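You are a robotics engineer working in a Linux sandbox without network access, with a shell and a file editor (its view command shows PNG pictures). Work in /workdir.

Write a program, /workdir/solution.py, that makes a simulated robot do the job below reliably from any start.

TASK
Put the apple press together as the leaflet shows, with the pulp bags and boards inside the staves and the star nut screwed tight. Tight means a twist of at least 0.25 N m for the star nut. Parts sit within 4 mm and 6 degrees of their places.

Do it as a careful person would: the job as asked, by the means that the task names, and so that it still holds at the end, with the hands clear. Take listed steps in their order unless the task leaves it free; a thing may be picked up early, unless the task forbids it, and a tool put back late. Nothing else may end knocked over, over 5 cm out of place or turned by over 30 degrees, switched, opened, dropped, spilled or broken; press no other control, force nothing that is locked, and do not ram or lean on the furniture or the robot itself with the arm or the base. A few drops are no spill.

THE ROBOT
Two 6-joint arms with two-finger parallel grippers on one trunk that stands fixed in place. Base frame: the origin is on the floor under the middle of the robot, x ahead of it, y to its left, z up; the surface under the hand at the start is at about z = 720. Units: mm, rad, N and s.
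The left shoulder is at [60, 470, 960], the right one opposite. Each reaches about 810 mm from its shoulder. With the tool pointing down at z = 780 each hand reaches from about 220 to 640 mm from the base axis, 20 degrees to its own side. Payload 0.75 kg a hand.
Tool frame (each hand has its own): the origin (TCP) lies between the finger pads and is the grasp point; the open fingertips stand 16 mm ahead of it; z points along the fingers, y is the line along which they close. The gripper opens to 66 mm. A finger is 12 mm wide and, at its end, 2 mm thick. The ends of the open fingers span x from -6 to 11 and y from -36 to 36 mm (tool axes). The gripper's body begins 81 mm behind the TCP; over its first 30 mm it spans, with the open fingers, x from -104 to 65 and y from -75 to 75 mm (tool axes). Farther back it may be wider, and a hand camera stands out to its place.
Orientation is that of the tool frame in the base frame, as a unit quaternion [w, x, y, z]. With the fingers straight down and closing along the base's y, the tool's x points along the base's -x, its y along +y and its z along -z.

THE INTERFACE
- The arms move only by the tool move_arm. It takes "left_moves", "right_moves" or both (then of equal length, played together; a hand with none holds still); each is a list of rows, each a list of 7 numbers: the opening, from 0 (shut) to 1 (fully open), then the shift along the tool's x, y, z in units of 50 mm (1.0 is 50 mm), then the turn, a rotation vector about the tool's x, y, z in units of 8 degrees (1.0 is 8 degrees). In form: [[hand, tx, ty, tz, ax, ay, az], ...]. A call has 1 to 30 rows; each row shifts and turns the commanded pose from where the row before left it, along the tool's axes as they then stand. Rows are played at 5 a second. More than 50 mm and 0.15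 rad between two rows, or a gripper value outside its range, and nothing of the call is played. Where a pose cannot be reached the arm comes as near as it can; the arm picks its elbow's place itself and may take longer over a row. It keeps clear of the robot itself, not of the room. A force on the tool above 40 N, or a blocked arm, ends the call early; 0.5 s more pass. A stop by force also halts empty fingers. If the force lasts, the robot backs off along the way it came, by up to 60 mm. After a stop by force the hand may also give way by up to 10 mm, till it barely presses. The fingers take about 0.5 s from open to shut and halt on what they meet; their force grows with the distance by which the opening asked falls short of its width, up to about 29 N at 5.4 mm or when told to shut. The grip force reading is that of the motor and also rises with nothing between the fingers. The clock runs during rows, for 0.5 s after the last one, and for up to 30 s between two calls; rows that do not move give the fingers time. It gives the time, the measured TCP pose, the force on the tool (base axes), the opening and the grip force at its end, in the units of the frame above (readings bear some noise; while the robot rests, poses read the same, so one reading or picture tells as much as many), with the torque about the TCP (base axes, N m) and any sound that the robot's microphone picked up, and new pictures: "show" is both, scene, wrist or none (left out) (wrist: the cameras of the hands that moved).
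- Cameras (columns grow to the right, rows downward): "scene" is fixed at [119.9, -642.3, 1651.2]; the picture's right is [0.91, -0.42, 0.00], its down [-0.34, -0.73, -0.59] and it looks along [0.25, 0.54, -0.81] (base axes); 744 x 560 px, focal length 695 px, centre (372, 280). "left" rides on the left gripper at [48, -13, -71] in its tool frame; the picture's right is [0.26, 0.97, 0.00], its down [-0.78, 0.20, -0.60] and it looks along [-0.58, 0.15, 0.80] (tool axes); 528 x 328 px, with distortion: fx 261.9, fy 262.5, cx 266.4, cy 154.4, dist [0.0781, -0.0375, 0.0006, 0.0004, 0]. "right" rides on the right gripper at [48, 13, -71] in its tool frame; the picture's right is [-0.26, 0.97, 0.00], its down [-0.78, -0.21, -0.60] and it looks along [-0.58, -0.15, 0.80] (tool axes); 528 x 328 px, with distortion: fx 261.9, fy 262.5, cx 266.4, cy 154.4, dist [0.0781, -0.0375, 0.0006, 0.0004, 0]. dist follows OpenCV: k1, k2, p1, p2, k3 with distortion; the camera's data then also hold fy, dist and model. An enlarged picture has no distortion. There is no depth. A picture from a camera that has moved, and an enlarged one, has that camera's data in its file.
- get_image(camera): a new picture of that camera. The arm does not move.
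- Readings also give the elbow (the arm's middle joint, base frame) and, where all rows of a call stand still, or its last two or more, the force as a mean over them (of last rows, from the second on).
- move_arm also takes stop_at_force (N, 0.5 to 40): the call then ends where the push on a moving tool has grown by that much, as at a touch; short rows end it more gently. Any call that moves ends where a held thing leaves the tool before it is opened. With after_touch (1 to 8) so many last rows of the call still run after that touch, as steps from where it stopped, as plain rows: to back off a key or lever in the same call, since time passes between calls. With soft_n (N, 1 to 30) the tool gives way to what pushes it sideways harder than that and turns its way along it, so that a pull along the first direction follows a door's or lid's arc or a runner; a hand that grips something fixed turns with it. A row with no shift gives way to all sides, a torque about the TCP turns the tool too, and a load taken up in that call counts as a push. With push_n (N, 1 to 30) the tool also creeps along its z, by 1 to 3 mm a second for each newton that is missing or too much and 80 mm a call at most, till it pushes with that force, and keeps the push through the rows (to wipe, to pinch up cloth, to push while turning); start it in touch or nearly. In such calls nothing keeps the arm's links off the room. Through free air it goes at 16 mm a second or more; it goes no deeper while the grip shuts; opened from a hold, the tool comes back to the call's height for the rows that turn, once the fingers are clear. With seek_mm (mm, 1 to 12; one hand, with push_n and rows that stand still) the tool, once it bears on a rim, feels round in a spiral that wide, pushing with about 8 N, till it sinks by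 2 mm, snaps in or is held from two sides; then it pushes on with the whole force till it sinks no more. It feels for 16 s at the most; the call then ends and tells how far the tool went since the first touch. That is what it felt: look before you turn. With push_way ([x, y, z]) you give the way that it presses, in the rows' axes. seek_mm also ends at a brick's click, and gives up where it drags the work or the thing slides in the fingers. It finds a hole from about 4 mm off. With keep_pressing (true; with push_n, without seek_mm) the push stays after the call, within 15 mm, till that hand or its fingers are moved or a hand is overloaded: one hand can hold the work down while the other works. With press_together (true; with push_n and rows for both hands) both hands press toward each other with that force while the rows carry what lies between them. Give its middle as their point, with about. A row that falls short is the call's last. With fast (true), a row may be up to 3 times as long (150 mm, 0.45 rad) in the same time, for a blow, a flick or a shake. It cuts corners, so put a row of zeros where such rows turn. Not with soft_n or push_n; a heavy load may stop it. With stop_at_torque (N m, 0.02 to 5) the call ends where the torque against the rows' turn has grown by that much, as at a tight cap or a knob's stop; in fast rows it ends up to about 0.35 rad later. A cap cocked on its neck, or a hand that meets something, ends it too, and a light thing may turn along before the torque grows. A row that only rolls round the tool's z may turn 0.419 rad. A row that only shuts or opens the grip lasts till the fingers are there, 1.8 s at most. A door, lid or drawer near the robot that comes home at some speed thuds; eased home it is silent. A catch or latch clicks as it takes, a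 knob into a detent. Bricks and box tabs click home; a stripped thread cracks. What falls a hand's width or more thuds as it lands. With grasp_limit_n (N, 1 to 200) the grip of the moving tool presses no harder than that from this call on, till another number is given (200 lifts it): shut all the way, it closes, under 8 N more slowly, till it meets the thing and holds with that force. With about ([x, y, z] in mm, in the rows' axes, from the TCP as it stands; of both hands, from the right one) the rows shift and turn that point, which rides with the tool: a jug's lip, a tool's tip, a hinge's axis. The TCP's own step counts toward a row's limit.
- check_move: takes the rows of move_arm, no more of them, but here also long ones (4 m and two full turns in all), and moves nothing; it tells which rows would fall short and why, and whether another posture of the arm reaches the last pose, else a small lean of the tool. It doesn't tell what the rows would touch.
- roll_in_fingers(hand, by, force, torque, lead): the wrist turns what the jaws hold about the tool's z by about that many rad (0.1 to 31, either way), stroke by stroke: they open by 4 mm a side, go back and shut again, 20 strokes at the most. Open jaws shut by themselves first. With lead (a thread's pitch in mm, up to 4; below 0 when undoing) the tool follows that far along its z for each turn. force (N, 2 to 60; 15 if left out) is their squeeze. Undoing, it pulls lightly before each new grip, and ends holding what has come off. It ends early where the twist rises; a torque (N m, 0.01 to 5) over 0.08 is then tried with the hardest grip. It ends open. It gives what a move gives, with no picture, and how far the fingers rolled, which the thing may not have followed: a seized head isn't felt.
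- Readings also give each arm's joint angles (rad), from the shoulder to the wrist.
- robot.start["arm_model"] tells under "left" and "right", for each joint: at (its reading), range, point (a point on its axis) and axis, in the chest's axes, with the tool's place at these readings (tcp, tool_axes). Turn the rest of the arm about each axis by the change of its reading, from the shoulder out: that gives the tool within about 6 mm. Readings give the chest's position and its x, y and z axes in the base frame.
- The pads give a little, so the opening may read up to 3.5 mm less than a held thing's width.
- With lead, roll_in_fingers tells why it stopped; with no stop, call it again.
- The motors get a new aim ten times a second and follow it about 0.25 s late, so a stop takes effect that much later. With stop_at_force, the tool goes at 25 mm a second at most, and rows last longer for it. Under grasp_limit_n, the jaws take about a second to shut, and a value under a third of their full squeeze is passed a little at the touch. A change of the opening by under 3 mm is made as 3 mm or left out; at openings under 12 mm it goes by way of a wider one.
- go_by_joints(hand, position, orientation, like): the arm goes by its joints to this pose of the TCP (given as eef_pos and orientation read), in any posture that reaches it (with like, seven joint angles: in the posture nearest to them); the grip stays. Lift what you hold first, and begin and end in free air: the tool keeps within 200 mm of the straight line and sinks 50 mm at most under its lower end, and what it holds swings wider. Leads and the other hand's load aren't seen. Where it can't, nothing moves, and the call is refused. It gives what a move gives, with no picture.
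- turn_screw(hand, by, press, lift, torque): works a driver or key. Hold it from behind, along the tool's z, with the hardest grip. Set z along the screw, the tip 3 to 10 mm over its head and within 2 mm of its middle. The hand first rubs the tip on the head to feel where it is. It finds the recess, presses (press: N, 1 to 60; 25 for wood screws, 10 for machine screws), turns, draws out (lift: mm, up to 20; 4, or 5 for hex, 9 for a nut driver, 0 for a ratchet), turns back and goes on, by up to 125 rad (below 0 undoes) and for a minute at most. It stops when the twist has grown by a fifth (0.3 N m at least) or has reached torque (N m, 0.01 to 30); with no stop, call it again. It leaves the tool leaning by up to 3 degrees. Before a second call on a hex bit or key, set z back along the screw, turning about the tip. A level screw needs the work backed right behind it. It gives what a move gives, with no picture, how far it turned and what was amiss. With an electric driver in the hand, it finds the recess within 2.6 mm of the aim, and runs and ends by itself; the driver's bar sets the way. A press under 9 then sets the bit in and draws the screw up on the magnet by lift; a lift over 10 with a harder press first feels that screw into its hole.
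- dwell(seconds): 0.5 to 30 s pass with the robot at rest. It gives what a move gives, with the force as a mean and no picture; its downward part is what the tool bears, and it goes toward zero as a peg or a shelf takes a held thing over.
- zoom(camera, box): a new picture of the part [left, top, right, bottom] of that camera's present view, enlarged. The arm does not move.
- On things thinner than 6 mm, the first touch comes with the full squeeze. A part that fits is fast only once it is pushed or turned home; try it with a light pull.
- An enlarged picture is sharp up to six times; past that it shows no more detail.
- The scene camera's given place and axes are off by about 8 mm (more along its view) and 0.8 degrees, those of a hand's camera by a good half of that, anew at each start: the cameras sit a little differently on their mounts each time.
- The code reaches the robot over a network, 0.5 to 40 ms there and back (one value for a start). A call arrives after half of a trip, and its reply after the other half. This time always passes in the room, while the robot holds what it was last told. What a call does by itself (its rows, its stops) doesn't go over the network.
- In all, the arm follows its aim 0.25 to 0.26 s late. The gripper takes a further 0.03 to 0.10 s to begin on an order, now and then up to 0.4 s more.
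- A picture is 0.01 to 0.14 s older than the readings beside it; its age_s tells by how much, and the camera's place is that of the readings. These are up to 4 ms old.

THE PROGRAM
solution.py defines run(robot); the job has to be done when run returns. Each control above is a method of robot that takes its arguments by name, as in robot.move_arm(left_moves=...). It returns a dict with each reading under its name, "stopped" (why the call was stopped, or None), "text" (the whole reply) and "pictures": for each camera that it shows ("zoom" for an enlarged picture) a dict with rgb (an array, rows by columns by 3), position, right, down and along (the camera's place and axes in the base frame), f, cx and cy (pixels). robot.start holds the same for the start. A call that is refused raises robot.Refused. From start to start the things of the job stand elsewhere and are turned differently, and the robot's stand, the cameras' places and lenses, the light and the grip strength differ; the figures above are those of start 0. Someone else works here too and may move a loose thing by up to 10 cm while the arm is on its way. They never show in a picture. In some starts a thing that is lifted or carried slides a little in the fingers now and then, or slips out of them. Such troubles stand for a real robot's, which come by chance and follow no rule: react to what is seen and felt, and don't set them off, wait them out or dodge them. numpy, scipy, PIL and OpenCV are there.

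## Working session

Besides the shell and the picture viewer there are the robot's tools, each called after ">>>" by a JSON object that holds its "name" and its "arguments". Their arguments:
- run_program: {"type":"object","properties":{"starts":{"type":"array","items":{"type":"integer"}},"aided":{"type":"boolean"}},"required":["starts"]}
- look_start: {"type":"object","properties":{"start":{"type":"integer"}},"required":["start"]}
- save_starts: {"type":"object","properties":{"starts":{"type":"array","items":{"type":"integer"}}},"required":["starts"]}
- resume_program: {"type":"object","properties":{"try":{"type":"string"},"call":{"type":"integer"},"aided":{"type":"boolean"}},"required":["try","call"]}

Start 0 reads:
t: 0.0
left_eef_pos: [278.3, 77.3, 1065.2]
left_orientation: [-0.003, 0.002, 1.0, 0.007]
left_wrist_force: [0.2, 0.6, 0.3]
left_wrist_torque: [0.02, 0.0, -0.02]
left_width: 66.0
left_finger_force: 0.1
left_joint angles: [1.063, 0.337, 0.0, 1.094, 0.0, 1.726, 1.059]
left_elbow: [136.1, 334.0, 1223.1]
right_eef_pos: [358.3, -214.3, 1031.6]
right_orientation: [-0.005, -0.002, 1.0, -0.003]
right_wrist_force: [-0.5, 0.1, 0.6]
right_wrist_torque: [-0.02, 0.03, 0.03]
right_width: 66.0
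right_finger_force: 0.1
right_joint angles: [0.709, 0.122, 0.0, 1.513, 0.002, 1.518, 0.703]
right_elbow: [133.0, -408.1, 1251.0]
chest position: [0.0, -0.0, 959.9]
chest axes: [[1.0, -0.0002, 0.0], [0.0002, 1.0, 0.0], [0.0, 0.0, 1.0]]
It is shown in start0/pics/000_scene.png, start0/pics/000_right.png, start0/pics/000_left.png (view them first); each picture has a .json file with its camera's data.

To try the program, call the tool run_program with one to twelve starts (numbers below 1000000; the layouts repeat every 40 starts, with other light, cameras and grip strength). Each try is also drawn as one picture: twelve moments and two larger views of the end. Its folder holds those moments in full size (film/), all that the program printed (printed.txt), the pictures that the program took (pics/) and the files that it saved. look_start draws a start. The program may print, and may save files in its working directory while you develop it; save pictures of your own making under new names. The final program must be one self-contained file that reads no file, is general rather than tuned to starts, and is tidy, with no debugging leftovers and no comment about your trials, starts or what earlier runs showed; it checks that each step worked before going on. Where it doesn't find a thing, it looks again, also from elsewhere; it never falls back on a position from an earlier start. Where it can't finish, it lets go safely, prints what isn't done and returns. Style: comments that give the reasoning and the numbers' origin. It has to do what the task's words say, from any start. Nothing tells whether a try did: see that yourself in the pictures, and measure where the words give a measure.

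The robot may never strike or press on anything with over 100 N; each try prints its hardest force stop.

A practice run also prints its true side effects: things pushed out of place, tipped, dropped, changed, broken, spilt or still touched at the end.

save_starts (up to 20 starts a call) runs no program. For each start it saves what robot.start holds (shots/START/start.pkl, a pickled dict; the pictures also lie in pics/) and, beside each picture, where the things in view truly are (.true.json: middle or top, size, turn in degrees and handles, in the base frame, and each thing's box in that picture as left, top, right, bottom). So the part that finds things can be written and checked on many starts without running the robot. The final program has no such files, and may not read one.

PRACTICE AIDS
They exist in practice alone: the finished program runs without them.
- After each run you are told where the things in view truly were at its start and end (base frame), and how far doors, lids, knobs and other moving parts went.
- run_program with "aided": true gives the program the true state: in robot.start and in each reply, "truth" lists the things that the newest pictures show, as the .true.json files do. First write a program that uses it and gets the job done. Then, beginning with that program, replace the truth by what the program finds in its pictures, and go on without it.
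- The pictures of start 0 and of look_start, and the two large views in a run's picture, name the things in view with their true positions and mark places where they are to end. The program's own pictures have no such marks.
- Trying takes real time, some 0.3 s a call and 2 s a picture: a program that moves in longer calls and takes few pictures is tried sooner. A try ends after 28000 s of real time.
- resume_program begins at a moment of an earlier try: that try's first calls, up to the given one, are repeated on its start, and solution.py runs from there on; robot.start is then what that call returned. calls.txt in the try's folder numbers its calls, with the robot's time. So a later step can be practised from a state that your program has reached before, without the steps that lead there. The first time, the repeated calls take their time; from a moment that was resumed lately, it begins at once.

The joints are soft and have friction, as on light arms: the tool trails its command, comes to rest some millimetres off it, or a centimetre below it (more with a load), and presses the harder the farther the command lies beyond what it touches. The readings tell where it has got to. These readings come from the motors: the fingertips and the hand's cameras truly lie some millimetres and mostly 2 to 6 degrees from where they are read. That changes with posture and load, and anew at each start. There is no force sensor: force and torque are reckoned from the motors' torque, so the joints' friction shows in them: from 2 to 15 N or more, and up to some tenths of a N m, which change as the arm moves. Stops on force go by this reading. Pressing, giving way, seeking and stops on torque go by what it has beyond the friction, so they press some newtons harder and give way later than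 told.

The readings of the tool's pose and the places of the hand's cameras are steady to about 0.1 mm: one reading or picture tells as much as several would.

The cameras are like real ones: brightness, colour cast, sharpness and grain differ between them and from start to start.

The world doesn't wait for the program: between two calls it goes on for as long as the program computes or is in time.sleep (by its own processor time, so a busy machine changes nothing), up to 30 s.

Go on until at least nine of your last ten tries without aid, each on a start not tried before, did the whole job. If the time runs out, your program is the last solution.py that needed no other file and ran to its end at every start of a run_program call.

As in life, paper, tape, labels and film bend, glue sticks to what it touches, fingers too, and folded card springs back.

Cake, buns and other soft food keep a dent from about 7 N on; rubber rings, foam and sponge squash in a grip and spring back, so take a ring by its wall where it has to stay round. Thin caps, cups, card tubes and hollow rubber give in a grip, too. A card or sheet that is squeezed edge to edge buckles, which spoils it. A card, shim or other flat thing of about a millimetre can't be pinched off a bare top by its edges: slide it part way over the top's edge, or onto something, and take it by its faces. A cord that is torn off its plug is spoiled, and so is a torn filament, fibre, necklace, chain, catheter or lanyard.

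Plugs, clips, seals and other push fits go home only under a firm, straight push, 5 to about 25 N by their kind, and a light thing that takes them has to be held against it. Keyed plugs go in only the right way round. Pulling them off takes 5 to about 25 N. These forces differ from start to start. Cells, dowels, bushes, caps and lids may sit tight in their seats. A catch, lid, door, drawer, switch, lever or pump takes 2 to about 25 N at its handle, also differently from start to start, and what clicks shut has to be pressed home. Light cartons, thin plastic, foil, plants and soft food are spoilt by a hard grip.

```bash
cd /workdir && ls -laR . | head -50 && cat start0/pics/*.json; nproc; free -g; python3 -c "import sys, numpy, scipy, cv2, PIL; print(sys.version, numpy.__version__, scipy.__version__, cv2.__version__, PIL.__version__)"
```

```text
.:
total 16
drwxr-xr-x  4 agent agent 4096 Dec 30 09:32 .
drwxr-xr-x 22 root  root  4096 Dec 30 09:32 ..
drwxr-xr-x  2 agent agent 4096 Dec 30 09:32 pics
drwxr-xr-x  3 agent agent 4096 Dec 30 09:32 start0

./pics:
total 8
drwxr-xr-x 2 agent agent 4096 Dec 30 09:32 .
drwxr-xr-x 4 agent agent 4096 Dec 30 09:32 ..

./start0:
total 12
drwxr-xr-x 3 agent agent 4096 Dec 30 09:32 .
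drwxr-xr-x 4 agent agent 4096 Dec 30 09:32 ..
drwxr-xr-x 2 agent agent 4096 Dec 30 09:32 pics

./start0/pics:
total 1168
drwxr-xr-x 2 agent agent   4096 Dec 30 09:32 .
drwxr-xr-x 3 agent agent   4096 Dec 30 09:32 ..
-rw-r--r-- 1 agent agent    273 Jan  1  1970 000_left.json
-rw-r--r-- 1 agent agent 255825 Jan  1  1970 000_left.png
-rw-r--r-- 1 agent agent    276 Jan  1  1970 000_right.json
-rw-r--r-- 1 agent agent 256040 Jan  1  1970 000_right.png
-rw-r--r-- 1 agent agent    197 Jan  1  1970 000_scene.json
-rw-r--r-- 1 agent agent 656837 Jan  1  1970 000_scene.png
{"position": [229.3, 64.1, 1136.6], "right": [-0.2522, 0.9675, 0.0161], "down": [0.7798, 0.1935, 0.5954], "along": [0.5729, 0.1627, -0.8033], "f": 261.9, "cx": 266.4, "cy": 154.4, "fy": 262.5, "dist": [0.0781, -0.0375, 0.0006, 0.0004, 0], "model": "radial", "age_s": 0.089}{"position": [311.2, -201.7, 1102.4], "right": [0.2517, 0.9678, -0.008], "down": [0.7817, -0.1984, 0.5913], "along": [0.5707, -0.1552, -0.8064], "f": 261.9, "cx": 266.4, "cy": 154.4, "fy": 262.5, "dist": [0.0781, -0.0375, 0.0006, 0.0004, 0], "model": "radial", "age_s": 0.083}{"position": [119.9, -642.3, 1651.2], "right": [0.9087, -0.4174, 0.0], "down": [-0.3363, -0.7321, -0.5923], "along": [0.2473, 0.5383, -0.8057], "f": 695.3, "cx": 372.0, "cy": 280.0, "age_s": 0.068}2
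               total        used        free      shared  buff/cache   available
Mem:               3           0           3           0           0           3
Swap:              0           0           0
3.13.15 (main, Aug  5 2026, 12:25:43) [GCC 15.3.0] 2.3.5 1.16.1 4.12.0 12.3.0
```

View /workdir/start0/pics/000_scene.png

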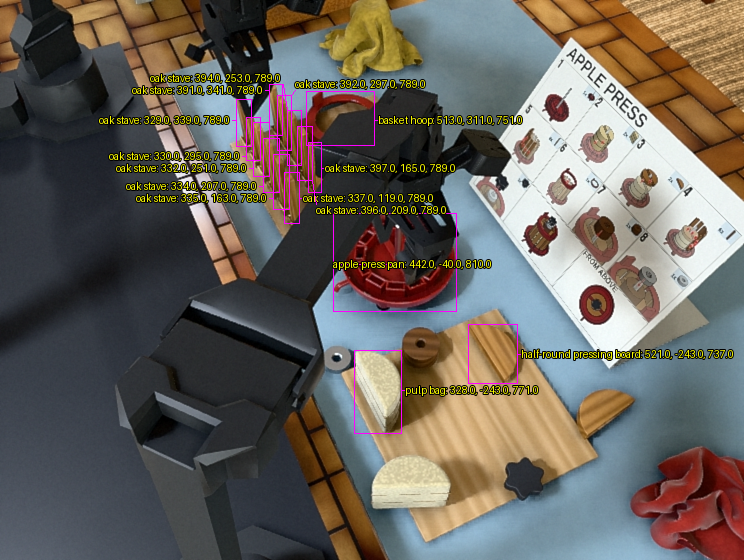

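View /workdir/start0/pics/000_right.png

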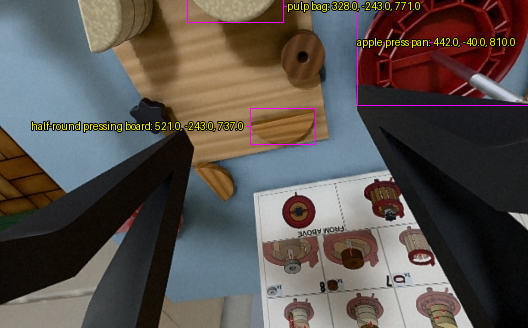

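View /workdir/start0/pics/000_left.png

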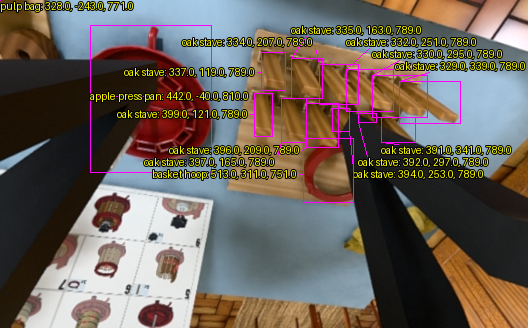

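>>> {"name": "save_starts", "arguments": {"starts": [0,1,2,3,4,5,6,7,8,9,10,11,12,13,14,15,16,17,18,19]}}

```text
shots/0: start.pkl, pics/000_scene.true.json, pics/000_right.true.json, pics/000_left.true.json
shots/1: start.pkl, pics/000_scene.true.json, pics/000_right.true.json, pics/000_left.true.json
shots/2: start.pkl, pics/000_scene.true.json, pics/000_right.true.json, pics/000_left.true.json
shots/3: start.pkl, pics/000_scene.true.json, pics/000_right.true.json, pics/000_left.true.json
shots/4: start.pkl, pics/000_scene.true.json, pics/000_right.true.json, pics/000_left.true.json
shots/5: start.pkl, pics/000_scene.true.json, pics/000_right.true.json, pics/000_left.true.json
shots/6: start.pkl, pics/000_scene.true.json, pics/000_right.true.json, pics/000_left.true.json
shots/7: start.pkl, pics/000_scene.true.json, pics/000_right.true.json, pics/000_left.true.json
shots/8: start.pkl, pics/000_scene.true.json, pics/000_right.true.json, pics/000_left.true.json
shots/9: start.pkl, pics/000_scene.true.json, pics/000_right.true.json, pics/000_left.true.json
shots/10: start.pkl, pics/000_scene.true.json, pics/000_right.true.json, pics/000_left.true.json
shots/11: start.pkl, pics/000_scene.true.json, pics/000_right.true.json, pics/000_left.true.json
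shots/12: start.pkl, pics/000_scene.true.json, pics/000_right.true.json, pics/000_left.true.json
shots/13: start.pkl, pics/000_scene.true.json, pics/000_right.true.json, pics/000_left.true.json
shots/14: start.pkl, pics/000_scene.true.json, pics/000_right.true.json, pics/000_left.true.json
shots/15: start.pkl, pics/000_scene.true.json, pics/000_right.true.json, pics/000_left.true.json
shots/16: start.pkl, pics/000_scene.true.json, pics/000_right.true.json, pics/000_left.true.json
shots/17: start.pkl, pics/000_scene.true.json, pics/000_right.true.json, pics/000_left.true.json
shots/18: start.pkl, pics/000_scene.true.json, pics/000_right.true.json, pics/000_left.true.json
shots/19: start.pkl, pics/000_scene.true.json, pics/000_right.true.json, pics/000_left.true.json
```

```bash
cd /workdir && cat > solution.py <<'EOF'
import numpy as np
from PIL import Image
def run(robot):
    s=robot.start
    for k,v in s.items():
        if k!='pictures': print(k, v)
    for i,b in enumerate([[460,20,744,380],[490,60,630,200],[570,110,744,280],[470,140,610,290],[540,190,700,370],[320,290,660,560],[330,200,470,320]]):
        r=robot.zoom(camera='scene',box=b)
        Image.fromarray(r['pictures']['zoom']['rgb']).save('z%d.png'%i)
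        print({k:v for k,v in r['pictures']['zoom'].items() if k!='rgb'}, r['pictures']['zoom']['rgb'].shape)
    print(r['text'])
EOF
```

```text
(no output)
```

>>> {"name": "run_program", "arguments": {"starts": [0], "aided": true}}

```text
start 0: the program ran to its end; ended at 2 s after 7 calls; force stops 0; side effects: none; picture: runs/002_start0/film.png
truly, at the start (base frame, mm): apple press pan middle [442.0, -40.0, 810.0], turned -90.0 degrees; oak stave middle [329.0, 339.0, 789.0], turned -88.0 degrees; oak stave middle [330.0, 295.0, 789.0], turned -88.0 degrees; oak stave middle [332.0, 251.0, 789.0], turned -88.0 degrees; oak stave middle [334.0, 207.0, 789.0], turned -88.0 degrees; oak stave middle [335.0, 163.0, 789.0], turned -88.0 degrees; oak stave middle [337.0, 119.0, 789.0], turned -88.0 degrees; oak stave middle [391.0, 341.0, 789.0], turned -88.0 degrees; oak stave middle [392.0, 297.0, 789.0], turned -88.0 degrees; oak stave middle [394.0, 253.0, 789.0], turned -88.0 degrees; oak stave middle [396.0, 209.0, 789.0], turned -88.0 degrees; oak stave middle [397.0, 165.0, 789.0], turned -88.0 degrees; oak stave middle [399.0, 121.0, 789.0], turned -88.0 degrees; basket hoop middle [513.0, 311.0, 751.0], turned 115.0 degrees; pulp bag middle [328.0, -243.0, 771.0], turned -90.0 degrees; half-round pressing board middle [521.0, -243.0, 737.0], turned -90.0 degrees
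truly, at the end (base frame, mm): apple press pan middle [442.0, -40.0, 810.0], turned -90.0 degrees; oak stave middle [329.0, 339.0, 789.0], turned -88.0 degrees; oak stave middle [330.0, 295.0, 789.0], turned -88.0 degrees; oak stave middle [332.0, 251.0, 789.0], turned -88.0 degrees; oak stave middle [334.0, 207.0, 789.0], turned -88.0 degrees; oak stave middle [335.0, 163.0, 789.0], turned -88.0 degrees; oak stave middle [337.0, 119.0, 789.0], turned -88.0 degrees; oak stave middle [391.0, 341.0, 789.0], turned -88.0 degrees; oak stave middle [392.0, 297.0, 789.0], turned -88.0 degrees; oak stave middle [394.0, 253.0, 789.0], turned -88.0 degrees; oak stave middle [396.0, 209.0, 789.0], turned -88.0 degrees; oak stave middle [397.0, 165.0, 789.0], turned -88.0 degrees; oak stave middle [399.0, 121.0, 789.0], turned -88.0 degrees; basket hoop middle [513.0, 311.0, 751.0], turned 115.0 degrees; pulp bag middle [328.0, -243.0, 771.0], turned -90.0 degrees; half-round pressing board middle [521.0, -243.0, 737.0], turned -90.0 degrees
, 0.00209, 1.51879, 0.70267], 'range': [[-3.05433, 3.05433], [-1.81514, 1.22173], [0.0, 0.0], [0.03491, 3.10669], [-3.05433, 3.05433], [-1.8326, 2.19911], [-3.05433, 3.05433]], 'point': [[60.0, -470.0, -48.1], [60.0, -470.0, 0.0], [60.0, -470.0, 0.0], [132.7, -407.8, 290.5], [284.3, -278.0, 277.6], [360.1, -213.2, 271.2], [359.0, -213.8, 166.5]], 'axis': [[0.0, 0.0, 1.0], [-0.6502, 0.7598, 0.0], [0.0, 0.0, 0.0], [-0.6502, 0.7598, 0.0], [0.7582, 0.6488, -0.0644], [-0.6501, 0.7599, 0.002], [-0.0108, -0.0065, -0.9999]], 'slides': [False, False, False, False, False, False, False], 'tcp': [358.1, -214.5, 71.5], 'tool_axes': [[-0.9999, -0.0042, 0.01], [-0.0043, 1.0, -0.0065], [-0.01, -0.0065, -0.9999]]}}
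{'position': array([ 119.9, -642.3, 1651.2]), 'right': array([ 0.9087, -0.4174,  0.    ]), 'down': array([-0.3363, -0.7321, -0.5923]), 'along': array([ 0.2473,  0.5383, -0.8057]), 'f': 1081.5, 'cx': 165.3, 'cy': 404.4, 'age_s': 0.098} (560, 744, 3)
{'position': array([ 119.9, -642.3, 1651.2]), 'right': array([ 0.9087, -0.4174,  0.    ]), 'down': array([-0.3363, -0.7321, -0.5923]), 'along': array([ 0.2473,  0.5383, -0.8057]), 'f': 2781.0, 'cx': -380.0, 'cy': 880.0, 'age_s': 0.08} (560, 744, 3)
{'position': array([ 119.9, -642.3, 1651.2]), 'right': array([ 0.9087, -0.4174,  0.    ]), 'down': array([-0.3363, -0.7321, -0.5923]), 'along': array([ 0.2473,  0.5383, -0.8057]), 'f': 2290.3, 'cx': -481.4, 'cy': 560.0, 'age_s': 0.095} (560, 744, 3)
{'position': array([ 119.9, -642.3, 1651.2]), 'right': array([ 0.9087, -0.4174,  0.    ]), 'down': array([-0.3363, -0.7321, -0.5923]), 'along': array([ 0.2473,  0.5383, -0.8057]), 'f': 2595.6, 'cx': -255.2, 'cy': 522.7, 'age_s': 0.067} (560, 744, 3)
{'position': array([ 119.9, -642.3, 1651.2]), 'right': array([ 0.9087, -0.4174,  0.    ]), 'down': array([-0.3363, -0.7321, -0.5923]), 'along': array([ 0.2473,  0.5383, -0.8057]), 'f': 2163.0, 'cx': -399.6, 'cy': 280.0, 'age_s': 0.083} (560, 744, 3)
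{'position': array([ 119.9, -642.3, 1651.2]), 'right': array([ 0.9087, -0.4174,  0.    ]), 'down': array([-0.3363, -0.7321, -0.5923]), 'along': array([ 0.2473,  0.5383, -0.8057]), 'f': 1442.0, 'cx': 127.3, 'cy': -20.7, 'age_s': 0.085} (560, 744, 3)
{'position': array([ 119.9, -642.3, 1651.2]), 'right': array([ 0.9087, -0.4174,  0.    ]), 'down': array([-0.3363, -0.7321, -0.5923]), 'along': array([ 0.2473,  0.5383, -0.8057]), 'f': 3244.6, 'cx': 241.3, 'cy': 373.3, 'age_s': 0.087} (560, 744, 3)
4.67 times; it has an f, cx and cy of its own
```

```bash
cd /workdir && ls -R runs/002_start0; cat runs/002_start0/printed.txt | cut -c1-6000; cat shots/0/pics/000_scene.true.json
```

```text
runs/002_start0:
calls.txt
film
film.png
pics
printed.txt
solution.py
z0.png
z1.png
z2.png
z3.png
z4.png
z5.png
z6.png

runs/002_start0/film:
00_0s.png
01_0s.png
02_0s.png
03_0s.png
04_0s.png
05_0s.png
06_2s.png
07_2s.png
08_2s.png
09_2s.png
10_2s.png
11_2s.png

runs/002_start0/pics:
000_left.json
000_left.png
000_right.json
000_right.png
000_scene.json
000_scene.png
001_zoom.json
001_zoom.png
002_zoom.json
002_zoom.png
003_zoom.json
003_zoom.png
004_zoom.json
004_zoom.png
005_zoom.json
005_zoom.png
006_zoom.json
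006_zoom.png
007_zoom.json
007_zoom.png
stopped None
text t: 0.0
left_eef_pos: [278.3, 77.3, 1065.2]
left_orientation: [-0.003, 0.002, 1.0, 0.007]
left_wrist_force: [0.2, 0.6, 0.3]
left_wrist_torque: [0.02, 0.0, -0.02]
left_width: 66.0
left_finger_force: 0.1
left_joint angles: [1.063, 0.337, 0.0, 1.094, 0.0, 1.726, 1.059]
left_elbow: [136.1, 334.0, 1223.1]
right_eef_pos: [358.3, -214.3, 1031.6]
right_orientation: [-0.005, -0.002, 1.0, -0.003]
right_wrist_force: [-0.5, 0.1, 0.6]
right_wrist_torque: [-0.02, 0.03, 0.03]
right_width: 66.0
right_finger_force: 0.1
right_joint angles: [0.709, 0.122, 0.0, 1.513, 0.002, 1.518, 0.703]
right_elbow: [133.0, -408.1, 1251.0]
chest position: [0.0, -0.0, 959.9]
chest axes: [[1.0, -0.0002, 0.0], [0.0002, 1.0, 0.0], [0.0, 0.0, 1.0]]
t 0.0
left_eef_pos [278.3, 77.3, 1065.2]
left_orientation [-0.003, 0.002, 1.0, 0.007]
left_wrist_force [0.2, 0.6, 0.3]
left_wrist_torque [0.02, 0.0, -0.02]
left_width 66.0
left_finger_force 0.1
left_joint angles [1.063, 0.337, 0.0, 1.094, 0.0, 1.726, 1.059]
left_elbow [136.1, 334.0, 1223.1]
right_eef_pos [358.3, -214.3, 1031.6]
right_orientation [-0.005, -0.002, 1.0, -0.003]
right_wrist_force [-0.5, 0.1, 0.6]
right_wrist_torque [-0.02, 0.03, 0.03]
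right_width 66.0
right_finger_force 0.1
right_joint angles [0.709, 0.122, 0.0, 1.513, 0.002, 1.518, 0.703]
right_elbow [133.0, -408.1, 1251.0]
chest position [0.0, -0.0, 959.9]
chest axes [[1.0, -0.0002, 0.0], [0.0002, 1.0, 0.0], [0.0, 0.0, 1.0]]
truth [{'name': 'apple press pan', 'centre': [442.0, -40.0, 810.0], 'size': [185.0, 207.0, 180.0], 'yaw': -90.0, 'tilt': 0, 'foot_top_z': [720.0, 900.0]}, {'name': 'oak stave', 'centre': [329.0, 339.0, 789.0], 'size': [22.0, 10.0, 120.0], 'yaw': -88.0, 'tilt': 0, 'foot_top_z': [729.0, 849.0]}, {'name': 'oak stave', 'centre': [330.0, 295.0, 789.0], 'size': [22.0, 10.0, 120.0], 'yaw': -88.0, 'tilt': 0, 'foot_top_z': [729.0, 849.0]}, {'name': 'oak stave', 'centre': [332.0, 251.0, 789.0], 'size': [22.0, 10.0, 120.0], 'yaw': -88.0, 'tilt': 0, 'foot_top_z': [729.0, 849.0]}, {'name': 'oak stave', 'centre': [334.0, 207.0, 789.0], 'size': [22.0, 10.0, 120.0], 'yaw': -88.0, 'tilt': 0, 'foot_top_z': [729.0, 849.0]}, {'name': 'oak stave', 'centre': [335.0, 163.0, 789.0], 'size': [22.0, 10.0, 120.0], 'yaw': -88.0, 'tilt': 0, 'foot_top_z': [729.0, 849.0]}, {'name': 'oak stave', 'centre': [337.0, 119.0, 789.0], 'size': [22.0, 10.0, 120.0], 'yaw': -88.0, 'tilt': 0, 'foot_top_z': [729.0, 849.0]}, {'name': 'oak stave', 'centre': [391.0, 341.0, 789.0], 'size': [22.0, 10.0, 120.0], 'yaw': -88.0, 'tilt': 0, 'foot_top_z': [729.0, 849.0]}, {'name': 'oak stave', 'centre': [392.0, 297.0, 789.0], 'size': [22.0, 10.0, 120.0], 'yaw': -88.0, 'tilt': 0, 'foot_top_z': [729.0, 849.0]}, {'name': 'oak stave', 'centre': [394.0, 253.0, 789.0], 'size': [22.0, 10.0, 120.0], 'yaw': -88.0, 'tilt': 0, 'foot_top_z': [729.0, 849.0]}, {'name': 'oak stave', 'centre': [396.0, 209.0, 789.0], 'size': [22.0, 10.0, 120.0], 'yaw': -88.0, 'tilt': 0, 'foot_top_z': [729.0, 849.0]},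 {'name': 'oak stave', 'centre': [397.0, 165.0, 789.0], 'size': [22.0, 10.0, 120.0], 'yaw': -88.0, 'tilt': 0, 'foot_top_z': [729.0, 849.0]}, {'name': 'oak stave', 'centre': [399.0, 121.0, 789.0], 'size': [22.0, 10.0, 120.0], 'yaw': -88.0, 'tilt': 0, 'foot_top_z': [729.0, 849.0]}, {'name': 'basket hoop', 'centre': [513.0, 311.0, 751.0], 'size': [145.0, 145.0, 45.0], 'yaw': 115.0, 'tilt': 0, 'foot_top_z': [729.0, 774.0]}, {'name': 'pulp bag', 'centre': [328.0, -243.0, 771.0], 'size': [99.0, 41.0, 85.0], 'yaw': -90.0, 'tilt': 0, 'foot_top_z': [729.0, 814.0]}, {'name': 'half-round pressing board', 'centre': [521.0, -243.0, 737.0], 'size': [103.0, 44.0, 16.0], 'yaw': -90.0, 'tilt': 0, 'foot_top_z': [729.0, 745.0]}]
arm_model {'left': {'at': [1.0636, 0.3372, 0.0, 1.0945, -0.00017, 1.72648, 1.05889], 'range': [[-3.05433, 3.05433], [-1.81514, 1.22173], [0.0, 0.0], [0.03491, 3.10669], [-3.05433, 3.05433], [-1.8326, 2.19911], [-3.05433, 3.05433]], 'point': [[60.0, 470.0, -48.0], [60.0, 470.0, 0.0], [60.0, 470.0, 0.0], [135.5, 334.1, 263.4], [231.7, 161.0, 291.1], [279.8, 74.4, 305.0], [279.0, 75.9, 200.2]], 'axis': [[0.0, 0.0, -1.0], [0.8741, 0.4857, 0.0], [0.0, 0.0, 0.0], [0.8741, 0.4857, 0.0], [-0.481, 0.8657, -0.1386], [0.8741, 0.4858, 0.0002], [0.0079, -0.0146, 0.9999]], 'slides': [False, False, False, False, False, False, False], 'tcp': [278.3, 77.3, 105.3], 'tool_axes': [[-1.0, 0.0038, 0.0072], [0.0039, 0.9999, 0.0146], [-0.0071, 0.0146, -0.9999]]}, 'right': {'at': [0.70773, 0.12217, 0.0, 1.51303, 0.00209, 1.51879, 0.70267], 'range': [[-3.05433, 3.05433], [-1.81514, 1.22173], [0.0, 0.0], [0.03491, 3.10669], [-3.05433, 3.05433], [-1.8326, 2.19911], [-3.05433, 3.05433]], 'point': [[60.0, -470.0, -48.1], [60.0, -470.0, 0.0], [60.0, -470.0, 0.0], [132.7, -407.8, 290.5], [284.3,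 -278.0, 277.6], [360.1, -213.2, 271.2], [359.0, -213.8, 166.5]], 'axis': [[0.0, 0.0, 1.0], [-0.6502, 0.7598, 0.0], [0.0, 0.0, 0.0], [-0.6502, 0.7598, 0.0], [0.7582, 0.6488, -0.0644], [-0.6501, 0.7599, 0.002], [-0.0108, -0.0065, -0.9999]], 'slides': [False, False, False, False, False, False, False], 'tcp': [358.1, -214.5, 71.5], 'tool_axes': [[-0.9999, -0.0042, 0.01], [-0.0043, 1.0, -0.0065], [-0.01, -0.0065, -0.9999]]}}
{'position': array([ 119.9, -642.3, 1651.2]), 'right': array([ 0.9087, -0.4174,  0.    ]), 'down': array([-0.3363, -0.7321, -0.5923]), 'along': array([ 0.2473,  0.5383, -0.8057]), 'f': 1081.5, 'cx': 165.3, 'cy': 404.4, 'age_s': 0.098} (560, 744, 3)
{'position': array([ 119.9, -642.3, 1651.2]), 'right': array([ 0.9087, -0.4174,  0.    ]), 'down': array([-0.3363, -0.7321, -0.5923]), 'along': array([ 0.2473,  0.5383, -0.8057]), 'f': 2781.0, 'cx': -380.0, 'cy': 880.0, 'age_s': 0.08} (560, 744, 3)
{'position': array([ 119.9, -642.3, 1651.2]), 'right': array([ 0.9087, -0.4174,  0.    ]), 'down': array([-0.3363, -0.7321, -0.5923]), 'along': array([ 0.2473,  0.5383, -0.8057]), 'f': 2290.3, 'cx': -481.4, 'cy': 560.0, 'age_s': 0.095} (560, 744, 3)
{'position': array([ 119.9, -642.3, 1651.2]), 'right': array([ 0.9087, -0.4174,  0.    ]), 'down': array([-0.3363, -0.7321, -0.5923]), 'along': array([ 0.2473,  0.5383, -0.8057]), 'f': 2595.6, 'cx': -255.2, 'cy': 522.7, 'age_s': 0.067} (560, 744, 3)
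{'position': array([ 119.9, -642.3, 1651.2]), 'right': array([ 0.9087, -0.4174,  0.    ]), 'down': array([-0.3363, -0.7321, -0.5923]), 'along': array([ 0.2473,  0.5383, -0.8057]), 'f': 2163.0, 'cx': -399.6, 'cy': 280.0, 'age_s': 0.083} (560, 744, 3)
{'position': array([ 119.9, -642.3, 1651.2]), 'right': array([ 0.9087, -0.4174,  0.    ]), 'down': array([-0.3363, -0.7321, -0.5923]), 'along': array([ 0.2473,  0.5383, -0.8057]), 'f': 1442.0, 'cx': 127.3, 'cy': -20.7, 'age_s': 0.085} (560, 744, 3)
{'position': array([ 119.9, -642.3, 1651.2]), 'right': array([ 0.9087, -0.4174,  0.    ]), 'down': array([-0.3363, -0.7321, -0.5923]), 'along': array([ 0.2473,  0.5383, -0.8057]), 'f': 3244.6, 'cx': 241.3, 'cy': 373.3, 'age_s': 0.087} (560, 744, 3)
4.67 times; it has an f, cx and cy of its own
{"time_s": 0.0, "things": [{"name": "apple press pan", "centre": [442.0, -40.0, 810.0], "size": [185.0, 207.0, 180.0], "yaw": -90.0, "tilt": 0, "foot_top_z": [720.0, 900.0], "box": [333, 213, 456, 311]}, {"name": "oak stave", "centre": [329.0, 339.0, 789.0], "size": [22.0, 10.0, 120.0], "yaw": -88.0, "tilt": 0, "foot_top_z": [729.0, 849.0], "box": [236, 99, 251, 146]}, {"name": "oak stave", "centre": [330.0, 295.0, 789.0], "size": [22.0, 10.0, 120.0], "yaw": -88.0, "tilt": 0, "foot_top_z": [729.0, 849.0], "box": [246, 117, 260, 160]}, {"name": "oak stave", "centre": [332.0, 251.0, 789.0], "size": [22.0, 10.0, 120.0], "yaw": -88.0, "tilt": 0, "foot_top_z": [729.0, 849.0], "box": [253, 122, 269, 176]}, {"name": "oak stave", "centre": [334.0, 207.0, 789.0], "size": [22.0, 10.0, 120.0], "yaw": -88.0, "tilt": 0, "foot_top_z": [729.0, 849.0], "box": [263, 138, 279, 192]}, {"name": "oak stave", "centre": [335.0, 163.0, 789.0], "size": [22.0, 10.0, 120.0], "yaw": -88.0, "tilt": 0, "foot_top_z": [729.0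, 849.0], "box": [273, 154, 289, 209]}, {"name": "oak stave", "centre": [337.0, 119.0, 789.0], "size": [22.0, 10.0, 120.0], "yaw": -88.0, "tilt": 0, "foot_top_z": [729.0, 849.0], "box": [284, 172, 299, 223]}, {"name": "oak stave", "centre": [391.0, 341.0, 789.0], "size": [22.0, 10.0, 120.0], "yaw": -88.0, "tilt": 0, "foot_top_z": [729.0, 849.0], "box": [269, 84, 282, 135]}, {"name": "oak stave", "centre": [392.0, 297.0, 789.0], "size": [22.0, 10.0, 120.0], "yaw": -88.0, "tilt": 0, "foot_top_z": [729.0, 849.0], "box": [277, 95, 291, 150]}, {"name": "oak stave", "centre": [394.0, 253.0, 789.0], "size": [22.0, 10.0, 120.0], "yaw": -88.0, "tilt": 0, "foot_top_z": [729.0, 849.0], "box": [287, 110, 301, 165]}, {"name": "oak stave", "centre": [396.0, 209.0, 789.0], "size": [22.0, 10.0, 120.0], "yaw": -88.0, "tilt": 0, "foot_top_z": [729.0, 849.0], "box": [297, 126, 312, 180]}, {"name": "oak stave", "centre": [397.0, 165.0, 789.0], "size": [22.0, 10.0, 120.0], "yaw": -88.0, "tilt": 0, "foot_top_z": [729.0, 849.0], "box": [308, 142, 321, 192]}, {"name": "oak stave", "centre": [399.0, 121.0, 789.0], "size": [22.0, 10.0, 120.0], "yaw": -88.0, "tilt": 0, "foot_top_z": [729.0, 849.0]}, {"name": "basket hoop", "centre": [513.0, 311.0, 751.0], "size": [145.0, 145.0, 45.0], "yaw": 115.0, "tilt": 0, "foot_top_z": [729.0, 774.0], "box": [306, 91, 374, 145]}, {"name": "pulp bag", "centre": [328.0, -243.0, 771.0], "size": [99.0, 41.0, 85.0], "yaw": -90.0, "tilt": 0, "foot_top_z": [729.0, 814.0], "box": [354, 350, 401, 433]}, {"name": "half-round pressing board", "centre": [521.0, -243.0, 737.0], "size": [103.0, 44.0, 16.0], "yaw": -90.0, "tilt": 0, "foot_top_z": [729.0, 745.0], "box": [468, 324, 517, 383]}]}
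```

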